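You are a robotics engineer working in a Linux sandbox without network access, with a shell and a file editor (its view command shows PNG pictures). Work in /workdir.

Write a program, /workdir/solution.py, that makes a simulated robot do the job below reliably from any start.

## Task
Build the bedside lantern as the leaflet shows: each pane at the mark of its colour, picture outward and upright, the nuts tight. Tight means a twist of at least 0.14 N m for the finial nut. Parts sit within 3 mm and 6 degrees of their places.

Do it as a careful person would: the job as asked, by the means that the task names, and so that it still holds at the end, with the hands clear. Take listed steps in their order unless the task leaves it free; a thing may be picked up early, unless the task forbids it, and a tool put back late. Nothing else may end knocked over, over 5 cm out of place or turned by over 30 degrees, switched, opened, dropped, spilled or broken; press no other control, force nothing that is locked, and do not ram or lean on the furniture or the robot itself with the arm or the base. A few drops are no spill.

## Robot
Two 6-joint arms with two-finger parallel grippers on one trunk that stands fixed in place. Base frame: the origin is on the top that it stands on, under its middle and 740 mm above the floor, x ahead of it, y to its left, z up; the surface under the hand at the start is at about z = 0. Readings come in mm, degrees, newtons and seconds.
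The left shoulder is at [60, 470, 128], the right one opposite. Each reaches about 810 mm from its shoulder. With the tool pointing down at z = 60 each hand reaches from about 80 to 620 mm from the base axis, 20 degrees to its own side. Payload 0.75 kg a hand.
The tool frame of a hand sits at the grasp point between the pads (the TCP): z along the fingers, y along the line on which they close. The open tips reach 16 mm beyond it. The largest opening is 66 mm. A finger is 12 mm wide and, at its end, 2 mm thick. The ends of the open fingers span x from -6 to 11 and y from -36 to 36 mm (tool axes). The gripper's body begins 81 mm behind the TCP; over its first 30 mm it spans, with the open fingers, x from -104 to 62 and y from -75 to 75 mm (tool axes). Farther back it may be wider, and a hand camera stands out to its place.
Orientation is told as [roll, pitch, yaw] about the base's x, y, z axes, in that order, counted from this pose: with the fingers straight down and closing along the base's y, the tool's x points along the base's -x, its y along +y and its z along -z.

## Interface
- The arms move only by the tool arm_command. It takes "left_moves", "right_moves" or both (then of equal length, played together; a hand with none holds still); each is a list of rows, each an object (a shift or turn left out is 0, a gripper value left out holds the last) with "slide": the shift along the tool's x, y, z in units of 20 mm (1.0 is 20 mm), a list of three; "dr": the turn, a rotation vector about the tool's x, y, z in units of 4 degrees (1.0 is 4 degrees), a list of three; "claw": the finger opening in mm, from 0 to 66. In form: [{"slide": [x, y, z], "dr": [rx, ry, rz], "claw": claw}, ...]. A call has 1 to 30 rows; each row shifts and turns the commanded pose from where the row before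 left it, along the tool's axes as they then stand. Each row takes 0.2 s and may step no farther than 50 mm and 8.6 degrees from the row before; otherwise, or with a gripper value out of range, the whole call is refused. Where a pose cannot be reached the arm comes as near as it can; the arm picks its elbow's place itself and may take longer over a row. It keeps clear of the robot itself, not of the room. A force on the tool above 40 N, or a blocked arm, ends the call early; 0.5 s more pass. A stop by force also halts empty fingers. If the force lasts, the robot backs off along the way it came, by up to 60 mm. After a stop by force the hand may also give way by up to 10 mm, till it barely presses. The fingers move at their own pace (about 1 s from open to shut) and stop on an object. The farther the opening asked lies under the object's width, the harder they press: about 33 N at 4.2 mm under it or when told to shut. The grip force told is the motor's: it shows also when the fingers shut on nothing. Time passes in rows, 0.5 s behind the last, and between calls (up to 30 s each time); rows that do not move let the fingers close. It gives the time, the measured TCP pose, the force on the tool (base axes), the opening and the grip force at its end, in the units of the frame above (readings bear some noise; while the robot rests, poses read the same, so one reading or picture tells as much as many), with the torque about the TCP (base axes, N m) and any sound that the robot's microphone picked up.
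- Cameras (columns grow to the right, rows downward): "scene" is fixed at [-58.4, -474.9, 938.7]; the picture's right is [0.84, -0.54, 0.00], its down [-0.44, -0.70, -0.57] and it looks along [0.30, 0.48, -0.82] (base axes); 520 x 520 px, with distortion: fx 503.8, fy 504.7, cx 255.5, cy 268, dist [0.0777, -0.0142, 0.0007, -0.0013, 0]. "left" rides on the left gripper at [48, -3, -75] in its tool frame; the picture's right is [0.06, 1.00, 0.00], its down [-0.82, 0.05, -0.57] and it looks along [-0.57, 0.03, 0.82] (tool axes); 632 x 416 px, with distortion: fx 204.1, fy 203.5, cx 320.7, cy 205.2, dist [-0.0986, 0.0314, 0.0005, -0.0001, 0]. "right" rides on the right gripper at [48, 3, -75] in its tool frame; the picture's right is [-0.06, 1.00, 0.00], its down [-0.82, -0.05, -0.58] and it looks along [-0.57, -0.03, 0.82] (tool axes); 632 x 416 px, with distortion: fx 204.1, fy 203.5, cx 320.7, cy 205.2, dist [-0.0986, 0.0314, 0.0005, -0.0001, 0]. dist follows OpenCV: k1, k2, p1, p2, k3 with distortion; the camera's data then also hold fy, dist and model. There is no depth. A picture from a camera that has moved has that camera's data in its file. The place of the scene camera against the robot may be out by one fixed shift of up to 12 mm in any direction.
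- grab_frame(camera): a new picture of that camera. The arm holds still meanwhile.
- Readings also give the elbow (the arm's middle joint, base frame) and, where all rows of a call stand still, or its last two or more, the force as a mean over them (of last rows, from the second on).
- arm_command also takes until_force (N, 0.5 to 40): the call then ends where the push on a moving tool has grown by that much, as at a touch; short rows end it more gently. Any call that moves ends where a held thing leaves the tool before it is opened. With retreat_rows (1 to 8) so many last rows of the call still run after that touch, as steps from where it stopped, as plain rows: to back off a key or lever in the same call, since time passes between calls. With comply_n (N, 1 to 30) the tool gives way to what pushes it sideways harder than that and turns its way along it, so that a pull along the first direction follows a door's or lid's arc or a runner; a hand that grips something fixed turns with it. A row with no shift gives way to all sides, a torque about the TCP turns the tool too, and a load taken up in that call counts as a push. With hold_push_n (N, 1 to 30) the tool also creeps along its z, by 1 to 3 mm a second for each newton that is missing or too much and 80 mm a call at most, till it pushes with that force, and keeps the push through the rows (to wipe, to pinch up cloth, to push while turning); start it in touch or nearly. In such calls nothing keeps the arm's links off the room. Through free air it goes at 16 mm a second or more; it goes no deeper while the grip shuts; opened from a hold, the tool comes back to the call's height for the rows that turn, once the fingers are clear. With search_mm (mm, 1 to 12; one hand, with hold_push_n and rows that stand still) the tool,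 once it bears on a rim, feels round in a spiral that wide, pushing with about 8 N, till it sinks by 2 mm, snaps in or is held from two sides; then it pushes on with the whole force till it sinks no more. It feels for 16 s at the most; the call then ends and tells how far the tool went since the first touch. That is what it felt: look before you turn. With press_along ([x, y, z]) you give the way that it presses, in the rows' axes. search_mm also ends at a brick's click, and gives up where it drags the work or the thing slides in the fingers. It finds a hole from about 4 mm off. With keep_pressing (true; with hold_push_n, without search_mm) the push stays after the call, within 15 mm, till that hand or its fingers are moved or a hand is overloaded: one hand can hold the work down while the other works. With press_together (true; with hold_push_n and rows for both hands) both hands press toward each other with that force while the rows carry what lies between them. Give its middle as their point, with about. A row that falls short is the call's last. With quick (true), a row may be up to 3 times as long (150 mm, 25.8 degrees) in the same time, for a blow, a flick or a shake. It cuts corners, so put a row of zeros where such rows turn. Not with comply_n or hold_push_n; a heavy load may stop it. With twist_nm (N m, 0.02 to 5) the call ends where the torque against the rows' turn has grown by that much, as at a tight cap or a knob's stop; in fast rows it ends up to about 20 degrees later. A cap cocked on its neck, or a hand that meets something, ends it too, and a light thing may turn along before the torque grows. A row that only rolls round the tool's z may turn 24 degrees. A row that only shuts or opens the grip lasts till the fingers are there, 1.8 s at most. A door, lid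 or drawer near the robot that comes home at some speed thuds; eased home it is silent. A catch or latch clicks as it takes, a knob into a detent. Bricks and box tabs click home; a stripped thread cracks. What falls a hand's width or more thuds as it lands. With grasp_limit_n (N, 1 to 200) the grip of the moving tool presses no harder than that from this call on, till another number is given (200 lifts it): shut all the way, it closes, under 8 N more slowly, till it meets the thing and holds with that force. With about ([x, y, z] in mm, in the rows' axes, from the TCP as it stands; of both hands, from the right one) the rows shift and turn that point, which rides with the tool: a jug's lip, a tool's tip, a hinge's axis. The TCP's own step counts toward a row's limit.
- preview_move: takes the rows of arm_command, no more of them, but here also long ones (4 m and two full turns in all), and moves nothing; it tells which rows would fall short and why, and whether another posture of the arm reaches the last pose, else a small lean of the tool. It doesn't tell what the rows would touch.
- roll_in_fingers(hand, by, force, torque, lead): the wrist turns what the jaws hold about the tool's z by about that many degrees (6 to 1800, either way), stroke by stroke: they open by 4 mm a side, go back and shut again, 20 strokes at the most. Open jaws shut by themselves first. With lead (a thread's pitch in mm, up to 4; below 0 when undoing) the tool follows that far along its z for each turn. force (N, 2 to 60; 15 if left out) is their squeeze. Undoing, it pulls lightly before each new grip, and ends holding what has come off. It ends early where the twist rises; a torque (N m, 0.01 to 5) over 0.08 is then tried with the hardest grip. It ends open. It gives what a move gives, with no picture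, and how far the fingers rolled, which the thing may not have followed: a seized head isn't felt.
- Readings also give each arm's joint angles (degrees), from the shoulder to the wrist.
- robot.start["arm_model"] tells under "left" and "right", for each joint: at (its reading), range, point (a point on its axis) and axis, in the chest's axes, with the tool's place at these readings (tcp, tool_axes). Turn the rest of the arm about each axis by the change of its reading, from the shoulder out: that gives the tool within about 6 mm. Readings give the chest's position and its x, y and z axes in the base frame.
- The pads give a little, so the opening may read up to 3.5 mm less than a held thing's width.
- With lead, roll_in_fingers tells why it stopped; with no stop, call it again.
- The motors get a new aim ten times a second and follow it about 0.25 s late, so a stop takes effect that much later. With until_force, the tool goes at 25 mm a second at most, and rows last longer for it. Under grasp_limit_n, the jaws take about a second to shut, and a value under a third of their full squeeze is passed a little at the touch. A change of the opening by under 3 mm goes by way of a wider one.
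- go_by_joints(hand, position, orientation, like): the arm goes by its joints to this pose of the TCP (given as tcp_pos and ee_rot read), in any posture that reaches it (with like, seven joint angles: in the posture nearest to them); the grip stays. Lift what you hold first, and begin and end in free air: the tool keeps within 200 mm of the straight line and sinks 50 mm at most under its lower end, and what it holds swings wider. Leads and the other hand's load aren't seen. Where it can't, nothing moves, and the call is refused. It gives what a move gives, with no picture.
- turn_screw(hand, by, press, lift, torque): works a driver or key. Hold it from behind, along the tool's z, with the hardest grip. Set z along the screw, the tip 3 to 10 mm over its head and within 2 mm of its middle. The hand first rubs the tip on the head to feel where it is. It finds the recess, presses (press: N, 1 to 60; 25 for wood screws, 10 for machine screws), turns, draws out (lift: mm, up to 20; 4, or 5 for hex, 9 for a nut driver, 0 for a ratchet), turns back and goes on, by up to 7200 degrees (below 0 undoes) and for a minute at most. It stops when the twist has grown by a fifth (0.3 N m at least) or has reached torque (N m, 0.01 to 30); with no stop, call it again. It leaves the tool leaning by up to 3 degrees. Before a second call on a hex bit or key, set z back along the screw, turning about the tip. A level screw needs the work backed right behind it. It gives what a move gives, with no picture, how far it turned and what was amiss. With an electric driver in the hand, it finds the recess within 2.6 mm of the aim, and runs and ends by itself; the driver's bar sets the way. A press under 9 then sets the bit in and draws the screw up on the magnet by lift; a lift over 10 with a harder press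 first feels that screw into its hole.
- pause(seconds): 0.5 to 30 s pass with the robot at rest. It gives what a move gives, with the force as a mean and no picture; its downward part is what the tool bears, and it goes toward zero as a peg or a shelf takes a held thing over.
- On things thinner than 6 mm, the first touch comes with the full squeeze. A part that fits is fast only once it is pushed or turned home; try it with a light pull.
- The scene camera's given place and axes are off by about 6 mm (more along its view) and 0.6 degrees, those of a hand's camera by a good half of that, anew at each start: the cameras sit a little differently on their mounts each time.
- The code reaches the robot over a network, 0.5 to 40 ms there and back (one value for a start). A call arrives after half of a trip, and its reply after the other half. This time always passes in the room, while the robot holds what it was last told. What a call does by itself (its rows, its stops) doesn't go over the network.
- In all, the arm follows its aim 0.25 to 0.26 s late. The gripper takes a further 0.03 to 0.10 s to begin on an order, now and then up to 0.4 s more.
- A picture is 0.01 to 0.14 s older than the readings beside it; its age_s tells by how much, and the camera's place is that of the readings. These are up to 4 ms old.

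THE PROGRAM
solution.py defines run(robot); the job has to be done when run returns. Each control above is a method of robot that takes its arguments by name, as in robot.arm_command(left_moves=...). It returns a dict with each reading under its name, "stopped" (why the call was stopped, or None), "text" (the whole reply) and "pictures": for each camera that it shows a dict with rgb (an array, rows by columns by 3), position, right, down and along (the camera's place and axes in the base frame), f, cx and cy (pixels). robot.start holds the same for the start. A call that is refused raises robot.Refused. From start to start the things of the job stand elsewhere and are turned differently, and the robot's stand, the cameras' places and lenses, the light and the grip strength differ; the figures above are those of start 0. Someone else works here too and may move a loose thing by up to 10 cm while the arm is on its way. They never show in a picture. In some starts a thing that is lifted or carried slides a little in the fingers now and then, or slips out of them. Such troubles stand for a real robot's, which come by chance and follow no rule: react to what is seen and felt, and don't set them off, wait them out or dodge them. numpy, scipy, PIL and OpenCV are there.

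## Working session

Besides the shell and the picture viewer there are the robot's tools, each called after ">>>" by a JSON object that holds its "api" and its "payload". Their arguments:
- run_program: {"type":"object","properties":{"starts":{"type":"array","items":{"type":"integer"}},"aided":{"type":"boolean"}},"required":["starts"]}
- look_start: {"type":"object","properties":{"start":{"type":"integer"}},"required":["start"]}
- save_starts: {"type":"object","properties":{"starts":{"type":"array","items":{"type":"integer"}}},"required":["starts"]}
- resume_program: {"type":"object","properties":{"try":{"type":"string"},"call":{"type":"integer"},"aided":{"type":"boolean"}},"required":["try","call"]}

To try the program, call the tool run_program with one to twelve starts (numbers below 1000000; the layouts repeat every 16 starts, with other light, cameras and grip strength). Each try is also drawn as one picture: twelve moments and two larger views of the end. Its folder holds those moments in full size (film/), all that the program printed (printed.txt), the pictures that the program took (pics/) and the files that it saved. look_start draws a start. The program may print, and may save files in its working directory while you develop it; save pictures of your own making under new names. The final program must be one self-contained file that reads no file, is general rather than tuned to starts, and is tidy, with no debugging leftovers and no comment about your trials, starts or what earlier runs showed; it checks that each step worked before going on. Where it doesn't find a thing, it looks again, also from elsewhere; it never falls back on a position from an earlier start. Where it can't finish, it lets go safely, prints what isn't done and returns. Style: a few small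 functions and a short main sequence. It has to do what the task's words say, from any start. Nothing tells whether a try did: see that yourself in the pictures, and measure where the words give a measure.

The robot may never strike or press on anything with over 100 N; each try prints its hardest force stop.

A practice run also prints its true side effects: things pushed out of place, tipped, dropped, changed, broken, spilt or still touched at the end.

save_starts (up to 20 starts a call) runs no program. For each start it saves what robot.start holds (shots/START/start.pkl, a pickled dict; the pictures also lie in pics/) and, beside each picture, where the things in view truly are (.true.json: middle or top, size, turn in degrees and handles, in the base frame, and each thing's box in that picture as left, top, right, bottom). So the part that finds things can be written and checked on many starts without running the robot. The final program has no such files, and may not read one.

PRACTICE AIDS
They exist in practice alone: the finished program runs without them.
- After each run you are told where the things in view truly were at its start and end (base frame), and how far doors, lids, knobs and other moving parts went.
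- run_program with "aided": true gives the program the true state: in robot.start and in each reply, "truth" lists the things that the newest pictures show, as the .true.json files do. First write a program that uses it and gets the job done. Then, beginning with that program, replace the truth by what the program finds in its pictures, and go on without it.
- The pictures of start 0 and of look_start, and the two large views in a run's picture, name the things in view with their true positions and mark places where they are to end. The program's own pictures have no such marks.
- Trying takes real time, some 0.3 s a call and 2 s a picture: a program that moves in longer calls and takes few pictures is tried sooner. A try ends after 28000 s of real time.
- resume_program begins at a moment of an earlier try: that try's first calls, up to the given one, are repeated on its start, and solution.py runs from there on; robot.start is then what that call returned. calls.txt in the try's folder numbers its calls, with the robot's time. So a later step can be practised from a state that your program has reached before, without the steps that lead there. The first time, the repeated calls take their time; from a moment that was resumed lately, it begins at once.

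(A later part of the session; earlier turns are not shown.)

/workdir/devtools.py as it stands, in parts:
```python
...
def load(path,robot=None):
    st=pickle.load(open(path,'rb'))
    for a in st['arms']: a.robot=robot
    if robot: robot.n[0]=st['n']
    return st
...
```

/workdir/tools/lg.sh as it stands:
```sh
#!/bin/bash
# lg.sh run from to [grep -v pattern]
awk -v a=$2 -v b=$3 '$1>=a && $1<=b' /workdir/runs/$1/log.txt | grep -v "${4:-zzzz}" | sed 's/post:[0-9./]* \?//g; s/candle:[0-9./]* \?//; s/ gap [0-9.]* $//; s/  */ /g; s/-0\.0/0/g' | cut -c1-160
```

```bash
cd /workdir; tools/lg.sh 051_start141 1700 1995 | grep "track\|NEW_S\|PLAN\|TURN\|MISH\|INSP\|THREAD" | cut -c1-150 | awk '!/track/ || /\[-?[1-9][0-9]*\.|\[[^ ]* -?[2-9]/' | head -70; python3 -c "
import pickle;s=pickle.load(open('shots/0/start.pkl','rb'));print([j['range'] for j in s['arm_model']['left']['joints']] if 'joints' in s['arm_model']['left'] else s['arm_model']['left'])"
```

```text
1710 INSPECT nut True [588.5 -279.4 0.1] tilt 0 true[596 -282 12]y84.0t0 d[8 -3 -0]
1710 PLAN nut [588 -279 0] right lean 20.0 effort [3, 0] to [144 -3 155] STOP 7.1 s
1726 track l 0.78 [-1.0 4.3 -1.4 0.4 0.4 -0.3] tilt 1.5
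1745 PLAN nut [143 -5 154] left lean 0 effort [3, 28] to [143 50 157] last 1.3 s
1763 track l 0.73 [0.9 -2.0 -0.1 0.0 0.1 0] tilt 1.4
1793 THREAD True rise 4.7 F [-2 5 10]
1797 TURN v 0 x 6.2 from 1796 thread 5.20 -> 4.47 twist 0.007
1805 NEW_STROKE l t 2019.0 gap 18.5 [142.6 54.2 176.8] ecc [1.0 0.5 7.2] lean [0.2 -0.5] rod [142.4 53.2] yaw -175.5 [55.0 -55.0 150.5 0 0 -120.0] tru
1808 TURN v 0 x 5.3 from 1807 thread 4.47 -> 3.70 twist 0.000
1812 track l 0.79 [6.3 0.2 0.0 0.2 -0.1 -7.6] tilt 1.2
1815 NEW_STROKE l t 2033.2 gap 18.5 [144.2 62.1 175.9] ecc [1.6 0.7 7.2] lean [0.4 0.3] rod [143.6 60.5] yaw 176.9 [55.0 -55.0 149.7 0 0 -120.0] true[
1817 TURN v 0 x 4.7 from 1816 thread 3.70 -> 2.93 twist 0.003
1821 track l 0.65 [12.1 1.9 -0.1 -0.9 0.2 -8.0] tilt 1.5
1825 NEW_STROKE l t 2048.0 gap 18.2 [139.4 63.1 178.9] ecc [-0.1 0.8 10.4] lean [0.4 -0.5] rod [139.2 63.5] yaw 168.9 [55.0 -55.0 148.9 0 0 -120.0] tr
1828 TURN v 0 x 7.6 from 1827 thread 2.93 -> 2.15 twist 0.000
1836 NEW_STROKE l t 2063.8 gap 18.5 [139.6 65.2 176.8] ecc [1.1 0.4 9.3] lean [0.2 -0.2] rod [139.6 64.2] yaw 168.6 [55.0 -55.0 148.2 0 0 -120.0] true
1838 TURN v 0 x 5.4 from 1837 thread 2.15 -> 1.38 twist 0.000
1842 track l 0.78 [8.3 2.9 0.0 0.1 1.0 -5.9] tilt 2.4
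1848 NEW_STROKE l t 2080.5 gap 18.5 [135.9 68.7 174.6] ecc [1.0 1.2 8.7] lean [0.6 -0.8] rod [135.6 67.9] yaw 162.7 [55.0 -55.0 147.4 0 0 -120.0] true
1872 TURN v 0 x 3.5 from 1850 thread 1.38 -> 0.61 twist 0.027
1876 track l 0.74 [4.2 2.0 0.1 0.2 0.3 -3.1] tilt 2.7
1879 NEW_STROKE l t 2111.8 gap 18.2 [133.2 70.5 174.1] ecc [0.7 0.0 9.6] lean [0.1 -0.5] rod [134.1 69.7] yaw 159.6 [55.0 -55.0 146.6 0 0 -120.0] true
1903 TURN v 0 x 2.9 from 1881 thread 0.61 -> -0.16 twist 0.020
1907 track l 0.74 [4.8 1.7 0.2 0.0 1.2 -3.6] tilt 3.9
1911 NEW_STROKE l t 2144.5 gap 18.2 [129.6 73.2 172.2] ecc [0.1 0.4 9.4] lean [0.4 -0.4] rod [130.7 72.8] yaw 156.0 [55.0 -55.0 146.0 0 0 -120.0] true
1919 TURN v 0 x 4.4 from 1914 thread -0.16 -> -0.25 twist 0.210
1929 INSPECT roof True [264.6 -419.6 8.4] tilt 8 true[271 -424 26]y-92.0t8 d[7 -1 -4]
1929 PLAN roof [265 -420 8] right lean 0 effort [7, 6] to [159 0 148] last 0.8 s
1932 MISHAP in take_hold the roof is not where it was
1942 INSPECT base True [166.7 -1.2 8.1] tilt 4 true[170 -2 84]y65.0t4 d[9 -1 -1]
1948 INSPECT roof True [234.1 -463.7 3.0] tilt 0 true[241 -464 22]y-86.0t0 d[7 -0 -3]
1948 PLAN roof [234 -464 3] right lean 15.0 effort [2, 3] to [157 0 148] last 1.0 s
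{'at': [49.1, -2.34, 0.0, 79.19, 0.03, 103.93, 48.89], 'range': [[-175.0, 175.0], [-104.0, 70.0], [0.0, 0.0], [2.0, 178.0], [-175.0, 175.0], [-105.0, 126.0], [-175.0, 175.0]], 'point': [[60.0, 470.0, -48.0], [60.0, 470.0, 0.0], [60.0, 470.0, 0.0], [91.0, 434.3, 302.2], [218.5, 287.0, 347.7], [282.2, 213.4, 370.4], [281.2, 214.5, 265.7]], 'axis': [[0.0, 0.0, -1.0], [0.7559, 0.6547, 0.0], [0.0, 0.0, 0.0], [0.7559, 0.6547, 0.0], [-0.6375, 0.7361, -0.2274], [0.756, 0.6546, -0.0006], [0.0095, -0.01, 0.9999]], 'slides': [False, False, False, False, False, False, False], 'tcp': [280.4, 215.4, 170.7], 'tool_axes': [[-1.0, 0.0031, 0.0087], [0.0032, 0.9999, 0.01], [-0.0087, 0.01, -0.9999]]}
```

```bash
cd /workdir; wc -l src/*.py; cat src/h_steps.py
```

```text
  118 src/a_geometry.py
  124 src/b_shapes.py
  246 src/c_vision.py
  255 src/d_arm.py
  310 src/e_look.py
  130 src/f_plan.py
  256 src/g_handle.py
  218 src/h_steps.py
 1657 total
# ---------------------------------------------------------------- the steps of the leaflet

SIDES = [pose(turn=90 * k * Z) for k in range(4)]
SEATED, TIGHT, WRIST_FRICTION = 0.09, 0.185, 0.03  # twists in N m
SCREW_WAY = 5.2  # how far a nut goes down its thread
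RUNNING_GRIP, FIRM_GRIP = pose((0.9, 0, 9)), pose((3, 0, 9))  # near the wrist's axis, and full on the pads
SLAB = Shape([box((-80, -80, 5), (80, 80, BASE_TOP))], spacing=10)


def work_site(arms, base):
    """The nearest place to which the base can slide so that it stands firm and an arm can turn each nut."""
    scene = base.scene

    def drawback(shift):
        rods = moved(shifted(base.world, shift), np.vstack(fourfold([(PITCH, PITCH, 0)])))
        reach = max(min(norm((rod - arm.root[:3, 3])[:2]) for arm in arms) for rod in rods)
        overhang = (abs(moved(inv(scene.board), rods)[:, :2]) - BOARD_SIZE / 2).max()
        aside = norm(rods.mean(0)[:2] - (225, 8))
        return 3 * max(reach - 512, 0) + 2.5 * max(overhang + 13, 0) + 0.4 * aside + 0.05 * norm(shift) + 8 * shift.any()

    def room(shift):
        others = [thing for thing in scene.things if base not in (thing, thing.parent) and thing.parent is not arms[0].tool
                  and thing.parent is not arms[1].tool]
        return min(gap_between(SLAB, shifted(base.world, shift), thing.shape, thing.world) for thing in others)

    shifts = [np.array([x, y, 0]) for x in range(-160, 161, 8) for y in range(-96, 97, 8)]
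    return next(base.world[:3, 3] + shift for shift in sorted(shifts, key=drawback) if not shift.any()
                or all(room(share * shift) > min(18, room(0 * shift) - 1 + 15 * share) for share in np.linspace(1, 0.1, 7)))


def slide_base(arm, candle, seat):
    """Slides the base toward the work site by the seated candle, as far as it goes easily."""
    base, ways = seat.parent, []
    site = work_site((arm, arm.other), base)
    arm.relax()
    while (way := (site - base.world[:3, 3]) * (1, 1, 0)) @ way > 6 ** 2 and norm(seat.offset(candle)[:2]) < 4:
        ways.append(norm(way))
        if norm((arm.command - arm.reading)[:2, 3]) > 36 or (len(ways) > 4 and ways[-5] - ways[-1] < 8):
            break
        arm.other.park()
        before, height = candle.world[:3, 3], seat.offset(candle)[2]
        level = height + np.clip((arm.force[2] - 3) / 4, -0.7 * (height > 1.5), 2)
        arm.slide(shifted(seat.above(0), unit(way) * min(norm(way), 12) + level * Z) @ inv(candle.local))
        base.local = shifted(base.local, (candle.world[:3, 3] - before) * (1, 1, 0))
        base.loosen((3, 3, 1, 1, 1, 2))
        track(photo := arm.photo(), base)
        look(photo, [candle])
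    if ways and norm(seat.offset(candle)) > 2.5:
        draw_out(arm, candle, seat)
        set_down(arm, candle, seat)


def tip_height(arm, base):
    """How far the fingertips are over the top frame."""
    return moved(inv(base.world), arm.tool.world[:3, 3])[2] - FINGER[0, 2] - FRAME_TOP


def hover_around(arm, nut, grip, height):
    """Keeps the open hand plumb around a nut on its rod, with the fingertips this high over the frame."""
    base = nut.parent
    for _ in range(4):
        tool = inv(base.world) @ arm.tool.world
        pads, lean = (tool @ grip)[:3, 3], np.cross(tool[:3, 2], -Z) / RAD
        error = np.r_[(nut.local[:3, 3] - pads)[:2], height - tip_height(arm, base)]
        if np.all(abs(error) < (2, 2, 1.3)) and norm(lean) < 1:
            return
        arm.slide(base.world @ pose(pads + 0.8 * error, lean) @ pose(-pads) @ tool)


def new_stroke(arm, nut, seat, grip, lift):
    """Lets go of a nut on its rod, winds the wrist back and takes the nut again, by a lift higher than usual."""
    base = seat.parent
    arm.relax()
    arm.grip(36)
    leave_on_rod(nut, seat)
    if tip_height(arm, base) < 2.5:
        arm.shift(4 * Z)
    arm.roll(-160)
    base.loosen((2, 2, 0.1, 0.1, 0.1, 1.5))
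    if not any(track(hand.photo(), base) for hand in (arm, arm.other)):
        raise Mishap("the base is not where it was")
    hover_around(arm, nut, grip, 4.8 + 0.4 * (nut.local[2, 3] - FRAME_TOP) + lift)
    pads = arm.tool.world @ grip
    arm.steer(grip, shifted(pads, nut.world[:3, 3] - pads[:3, 3]), 0.6)
    arm.grip(0)
    if not holds(arm, nut):
        raise Mishap("the nut is not between the fingers")


def leave_on_rod(nut, seat):
    height = FRAME_TOP + max(SCREW_WAY - nut.screwed, 0)
    nut.put(seat.parent, shifted(seat.local, (height - seat.local[2, 3]) * Z), np.divide(SNUG, 2))


def turn_nut(arm, nut, base):
    """One stroke of the last joint, in a single move while much thread is left. Gives the twist reached."""
    twists, narrowest = [0, 0, 0], arm.gap
    while arm.aim[5] < 159:
        step = min(320 if nut.screwed < SCREW_WAY - 1.5 else 5 if max(twists[-6:]) > SEATED else 15, 160 - arm.aim[5])
        turned = arm.roll(arm.aim[5] + step)
        nut.screwed += turned * step / 360 * THREAD
        if not (turned and tip_height(arm, base) > 1.2 and holds(arm, nut)):
            break
        twists.append(arm.twist - WRIST_FRICTION)
        narrowest = min(narrowest, arm.gap)
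        slipping = arm.gap > narrowest + 0.5  # the nut's corners force the fingers apart
        if np.mean(twists[-3:]) > (SEATED if slipping else TIGHT):
            break
    return np.convolve(twists, np.ones(3) / 3).max()


def tighten(arm, nut, seat):
    """Turns the nut down in strokes, bearing on it so that it does not draw the lantern's corner up."""
    base, needed, lift = seat.parent, TIGHT, 0
    arm.relax()
    for _ in range(16):
        arm.press()
        twist, down = turn_nut(arm, nut, base), nut.screwed > SCREW_WAY - 0.6
        if twist > SEATED and not (down and tip_height(arm, base) > 2.6):  # it may come from a fingertip on the frame
            lift = min(lift + 0.8, 2.4)
        elif twist > needed:
            return leave_on_rod(nut, seat)
        elif twist > SEATED:  # weak fingers slip a little earlier, but still over the twist that is asked for
            needed = max(needed - 0.012, 0.15)
        new_stroke(arm, nut, seat, FIRM_GRIP if down and twist > SEATED else RUNNING_GRIP, lift)
    raise Mishap("a nut turns without getting tight")


def farthest_first(arm, seats):
    return sorted(seats, key=lambda seat: -arm.range_to(seat.above(0)))


def mount_candle(arms, base, candle):
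    bring(arms, base, candle, Place(base, pose(SOCKET * Z), BASE_TOP - SOCKET, plumb=True), finish=slide_base)


def mount_posts(arms, base, posts):
    rods = farthest_first(arms[0], [Place(base, side @ pose((PITCH, PITCH, SOCKET)), ROD_TOP - SOCKET) for side in SIDES])
    for index, post in enumerate(posts):
        bring(arms, base, post, rods[index], rods[index + 1:])


def mount_panes(arms, base, panes):
    panes = {Place(base, side @ pose((PITCH, 0, BASE_TOP)), FRAME_SEAT - BASE_TOP): pane for side, pane in zip(SIDES, panes)}
    slots = farthest_first(arms[0], panes)
    for index, slot in enumerate(slots):
        bring(arms, base, panes[slot], slot, [stop.turned(angle) for stop in slots[index + 1:] for angle in (0, 180)])


def mount_frame(arms, base, frame):
    bring(arms, base, frame, Place(base, pose(FRAME_SEAT * Z), ROD_TOP - FRAME_SEAT))


def mount_nuts(arms, base, nuts):
    rods = [Place(base, side @ pose((PITCH, PITCH, ROD_TOP - NUT_SINK)), NUT_SINK, plumb=True) for side in SIDES]
    ledges = [Place(base, side @ pose((PITCH + 3, 0, FRAME_TOP + 1))) for side in SIDES]
    while rods:  # the rod that is hardest to reach first
        rod = max(rods, key=lambda rod: min(arm.range_to(rod.above(0)) for arm in arms))
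        arm = min(arms, key=lambda arm: arm.range_to(rod.above(0)))
        nut = min((nut for nut in nuts if nut.parent is not base), key=lambda nut: arm.range_to(nut.world))
        bring(arms, base, nut, rod, ledges, tighten)
        rods.remove(rod)


def mount_roof(arms, base, roof):
    seat = Place(base, pose((FRAME_TOP - 6) * Z), 6)
    for _ in range(4):
        bring(arms, base, roof, seat)
        locate(arms, roof)
        if seat.has(roof):
            return
        print("Trying again: the roof is not seated.")
    raise Failure("the roof does not sit in the top frame")


def take_stock(arms):
    """Finds the base and, in the leaflet's order, the parts for each step."""
    scene = arms[0].scene
    base, photos = Node(scene, scene.table, pose((0, 0, -500)), shape=BASE, name="base"), []
    for _ in range(2):
        photos += survey(arms)
        if find_base(photos, base):
            break
    else:
        raise Failure("the base is not to be found")
    posts, panes, frame = find_jig(photos, scene)
    roof, candle = find_loose(photos, scene, ROOF, "roof"), find_loose(photos, scene, CANDLE, "candle")
    nuts = [find_loose(photos, scene, NUT, "nut") for _ in SIDES]
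    return base, (candle, posts, panes, frame, nuts, roof)


STEPS = {"candle": mount_candle, "posts": mount_posts, "panes": mount_panes, "top frame": mount_frame,
         "nuts": mount_nuts, "roof": mount_roof}


def wake(robot):
    """Both arms, raised clear of whatever may stand on the table."""
    scene = Scene()
    arms = [Arm(robot, scene, name) for name in ("left", "right")]
    for arm, other in (arms, arms[::-1]):
        arm.other = other
        arm.slide(arm.raised(arm.tool.world, max(0, 260 - arm.tool.world[2, 3])))
    return arms


def run(robot):
    arms, to_do = wake(robot), list(STEPS)
    try:
        base, parts = take_stock(arms)
        for (name, step), part in zip(STEPS.items(), parts):
            step(arms, base, part)
            to_do.remove(name)
        print("The lantern is built.")
    except (Failure, robot.Refused) as failure:
        print(f"Stopped: {failure}. Not done: {', '.join(to_do)}.")
    for arm in arms:
        with contextlib.suppress(Mishap, robot.Refused):
            arm.park()
```

```bash
cd /workdir; cat src/g_handle.py
```

```text
# ---------------------------------------------------------------- picking and placing

def holds(arm, thing):
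    return abs(arm.gap + 1.2 - thing.grasp.width) < min(thing.grasp.width / 2, 4)


def snug(thing):
    """How closely the pose of a held thing is known. A pane lies flat on the pads."""
    return np.multiply(SNUG, (0.25, 1, 1, 1, 0.2, 0.3) if thing.shape is PANE else 1)


def check_hold(arm, thing, guided=False):
    """Measures from both hands how the thing sits in the fingers, where it may have slid or, unless guided, swung."""
    if not holds(arm, thing):
        raise Mishap(f"the {thing.name} is not between the fingers")
    photos, pad = [arm.photo(), arm.other.photo()], arm.tool.world @ pose(PAD)
    down, swing = unit(-pad[2, :3] * (1, 0, 1)), 6 * (thing.shape.radius > 40 and not guided)
    freedom = adjoint(inv(thing.world) @ pad) @ np.transpose([[*4 * down, 0, 0, 0], [0, 0, 0, *swing * Y]])

    def fit(slide, angle, cov):
        shares, frame = joint_fit(photos, thing, pad @ pose(slide * down, angle * Y) @ inv(pad) @ thing.world, cov)
        return sum(share - 0.35 for share in shares) - 0.002 * (slide + abs(angle)), frame

    found, frame = max((fit(slide, angle, spread(snug(thing)) + freedom @ freedom.T)
                        for slide in (0, 12, 24) if slide < thing.shape.radius / 2 for angle in {0, *leans(2.5 * swing)}), key=first)
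    if found > fit(0, 0, spread(snug(thing)))[0] + 0.15:
        thing.put(arm.tool, inv(arm.tool.world) @ frame, snug(thing))
    thing.loosen(snug(thing) / 2)
    look(photos[0], [thing])
    if thing.shape is PANE:  # its own hand sees it only edge on
        thing.loosen((0, swing / 6, 1, swing / 6, 0, 0))
    look(photos[1], [thing])


def take_hold(arm, thing, grasp, place):
    """Closes the fingers on the thing where it rests."""
    def hand(height):
        return shifted(thing.world @ grasp.tool, height * Z)

    thing.grasp = grasp
    thing.put(place.parent, place.local, (1, 1, 1, 0.7, 0.7, 1), place.depth)
    top = height_over_pads(thing.shape, thing.world, hand(0))
    arm.travel(hand(top + HOVER), grasp.opening)
    for height in (top + 20, top + 10, 8):
        if height != top + 10:
            photo = arm.photo()
            look(photo)
            if look(photo, [thing]).get(thing, 1) < 0.3:
                raise Mishap(f"the {thing.name} is not where it was")
        arm.slide(hand(height))
    for _ in range(4):
        arm.steer(pose(PAD), hand(0) @ pose(PAD), 1)
        if (height := arm.tool.world[2, 3] - hand(0)[2, 3]) < 1.2:
            break
        arm.shift(-height * Z)
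        if arm.force[2] > 11 or arm.stopped:  # a fingertip has touched down
            arm.relax()
            break
    if arm.tool.world[2, 3] > hand(7)[2, 3]:
        raise Mishap(f"the hand does not get down to the {thing.name}")
    arm.grip(0)
    if not holds(arm, thing):
        raise Mishap(f"the fingers have missed the {thing.name}")
    place.local = thing.local
    centred = unpose(inv(arm.tool.world) @ hand(0)) * (1, 0, 1, 0, 1, 0)
    thing.put(arm.tool, nudged(np.eye(4), centred) @ inv(grasp.tool), snug(thing) * (1.3, 1.3, 1.3, 2, 2, 2))


def move_along(arm, thing, place, height):
    """Moves the held thing along its guides to a height over its place. Gives how far over that it stays."""
    drop = place.offset(thing)[2] - height
    if place.depth and drop > 0 and height > max(place.depth - 7, -2):
        arm.dip(drop)
    else:
        arm.shift(-drop * place.parent.world[:3, 2])
    return place.offset(thing)[2] - height


def draw_out(arm, thing, place, height=HOVER):
    """Lifts the held thing straight out of its guides."""
    arm.relax()
    while (rest := place.depth + height - place.offset(thing)[2]) > 6:
        if move_along(arm, thing, place, place.offset(thing)[2] + min(rest, 30)) < -22 or arm.stopped:
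            raise Mishap(f"the {thing.name} does not come free")
    arm.get_in_step()


def watch(arm, thing, target, poses):
    """Brings the idle arm's camera to where it sees the held thing from the side, clear of the other arm's poses."""
    busy = [part for tool in poses for part in arm.other.body(arm.other.solve(tool), 66)]
    across, best = heading(poses[0][:3, 1]), 30 if thing.shape is PANE else 70
    azimuths = (-45, -60, -30, -90, -120) if arm.side > 0 else (135, 120, 45, 60, 30, 90)
    azimuths = sorted(azimuths, key=lambda azimuth: abs(abs((azimuth - across + 90) % 180 - 90) - best) + 4 * azimuths.index(azimuth))
    for azimuth, distance, dip in itertools.product(azimuths, (220, 280, 340), (20, 35)):
        view = gaze(arm, target, azimuth, dip, distance)
        if (arm.reaches(view) and gap_among(arm.body(arm.solve(view), 66), busy) > 45
                and arm.clearance(arm.solve(view), 66) > 20 and arm.route(view, 66)):
            return arm.travel(view, 66)


def observe(arm, thing, place):
    """Looks from both hands at what stands around the thing's place."""
    parent = place.parent
    around = [part for part in arm.scene.things if part.parent is parent and norm(part.local[:2, 3] - place.local[:2, 3]) < 140]
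    photos = [arm.photo(), arm.other.photo()]
    if parent.shape is BASE:
        parent.loosen((1, 1, 0.1, 0.1, 0.1, 0.5))
        if not any([track(photo, parent) for photo in photos]):
            raise Mishap("the base is not where it was")
    look(photos[0], around)
    look(photos[1], [*around, thing])


def lower(arm, thing, place, goal, free_force, aside=0):
    """Lowers the held thing step by step to a height over its place. Tells if it got there without resistance."""
    lag, wiggled = 0, False
    while (height := place.offset(thing)[2]) > goal + 1:
        drop, over_guides = np.clip(height / 2, 3, 22), height - place.depth
        if place.depth and over_guides > 1:
            target = arm.before_dip(place.above(place.depth, aside), over_guides)
            arm.steer(thing.local, target, 0.4 + 0.04 * max(over_guides - 3, 0) ** 2)
            height, drop = place.offset(thing)[2], max(over_guides / 2, 3)
        lag += move_along(arm, thing, place, max(goal - 1, height - drop))
        if lag > 16 or (lag > 2 and arm.force[2] > free_force + 5) or arm.stopped:
            if wiggled or height < 2.5 or not place.depth:
                return False
            arm.wiggle()
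            lag, wiggled = lag - height + place.offset(thing)[2], True
    return True


def insert(arm, thing, place, aside):
    """One try to lower the held thing into its guides, aiming a little aside. Tells if it is home."""
    depth, free_force = place.depth, 5
    for height in (22, 14, 8):
        if place.offset(thing)[2] > depth + height:
            arm.slide(arm.before_dip(place.above(depth, aside), height) @ inv(thing.local))
            free_force = max(free_force, arm.force[2])
    observe(arm, thing, place)
    for goal in [depth - step for step in (5, 16) if depth - step > 8] + [-10]:
        free = lower(arm, thing, place, goal, free_force, aside)
        observe(arm, thing, place)
        check_hold(arm, thing, guided=place.offset(thing)[2] < depth / 2)
        if not free or tilt(inv(place.above(0)) @ thing.world) > 3:
            break
    offset = abs(place.offset(thing))
    return offset[2] < 2.8 and norm(offset[:2]) < (6 if depth > 100 else 4) if depth else offset[2] < 8


def feel_frame(arm, nut, seat):
    """Touches the top frame beside a rod with the held nut. Gives the joint angles at the touch."""
    beside = Place(seat.parent, shifted(seat.local, seat.local[:3, 3] * (-0.38, -0.05, -1) + FRAME_TOP * Z))
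    observe(arm, nut, beside)
    arm.slide(beside.above(18) @ inv(nut.local))
    lower(arm, nut, beside, -10, 5)
    arm.press()
    angles = arm.joints.angles
    draw_out(arm, nut, beside)
    return angles


def on_thread(arm, nut, seat, touch):
    """Tells if the rod has entered the held nut, by how much higher the hand stands than at the touch of the frame."""
    arm.press()
    rise, nut.screwed = (arm.tool.world - arm.tool_at(touch))[:3, 3] @ seat.parent.world[:3, 2], 0
    return holds(arm, nut) and -3 < FRAME_TOP + rise - seat.local[2, 3] < NUT_SINK / 2 + 0.2


def set_down(arm, thing, place):
    """Brings the held thing to rest at a place, and sees that it is home."""
    def hand(height):
        return place.above(height) @ inv(thing.local)

    depth = place.depth
    if place.parent.shape is BASE and place.local[2, 3] + depth + HOVER < ROD_TOP:
        arm.travel(arm.raised(hand(depth + HOVER), 110))
        observe(arm, thing, place)
    arm.travel(arm.raised(hand(depth), HOVER))
    if depth:
        poses = [hand(height) @ pose(turn=roll * Z) for height in (0, depth / 2, depth + HOVER)
                 for roll in range(0, 360, 45 if thing.shape is NUT else 360)]
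        watch(arm.other, thing, place.above(depth + 15)[:3, 3], poses)
    for attempt in range(10):
        if attempt:
            draw_out(arm, thing, place, 28)
        aside = moved(pose(turn=137 * attempt * Z), 0.6 * math.sqrt(max(attempt - 1, 0)) * X)
        touch = feel_frame(arm, thing, place) if depth and thing.shape is NUT else None
        observe(arm, thing, place)
        check_hold(arm, thing)
        home = False
        with contextlib.suppress(Mishap):  # a part that misses may tip the lantern, until it is lifted again
            home = insert(arm, thing, place, aside)
        if home if touch is None else on_thread(arm, thing, place, touch):
            return
    raise Mishap(f"the {thing.name} does not go in")


def release(arm, thing, place):
    """Lets go and draws the hand away."""
    arm.relax()
    arm.grip(thing.grasp.opening)
    if thing.parent is arm.tool:
        thing.put(place.parent, place.local, (0.5, 0.5, 1, 0.4, 0.4, 1.5), place.depth)
    start = arm.tool.world
    for height in (10, max(height_over_pads(thing.shape, thing.world, start), 0) + 30):
        arm.slide(shifted(start, height * Z))


def back_off(arm, thing, start, end):
    """After a mishap: sets the thing down wherever that works, if it is still held, and frees the hand."""
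    def nearest():
        return min(places, key=lambda place: norm(place.offset(thing)))

    places = [start, end]
    if thing.parent is arm.tool and holds(arm, thing):
        spots = sorted((easiest_hold(thing, arm, thing.grasp, spot) for spot in free_spots(thing)), key=first)
        for place in [start, *[spot for effort, spot in spots[:3] if effort < np.inf], end, start]:
            with contextlib.suppress(Mishap):
                draw_out(arm, thing, nearest())
                places.append(place)
                set_down(arm, thing, place)
                break
    release(arm, thing, nearest())


def bring(arms, base, thing, seat, stops=(), finish=None):
    """Mounts the thing on its seat, with new grips at stops as needed, and tries again after a mishap."""
    failed = []
    for _ in range(12):
        loose = thing.parent is thing.scene.table
        if loose:
            locate(arms, thing)
        reached = seat.has(thing)
        arm, grasp, start, end, last = plan(arms, thing, seat, [*stops, *(free_spots(thing) if loose else ())], failed)
        try:
            arm.other.park()
            take_hold(arm, thing, grasp, start)
            if not reached:
                draw_out(arm, thing, start)
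                check_hold(arm, thing)
                set_down(arm, thing, end)
            if last and finish:
                finish(arm, thing, end)
            release(arm, thing, end)
            if last:
                return
        except Mishap as mishap:
            print(f"Trying again: {mishap}.")
            failed.append((arm, grasp))
            back_off(arm, thing, start, end)
            locate(arms, base)
            if thing.parent is not thing.scene.table:
                locate(arms, thing)
    raise Failure(f"the {thing.name} could not be mounted")
```

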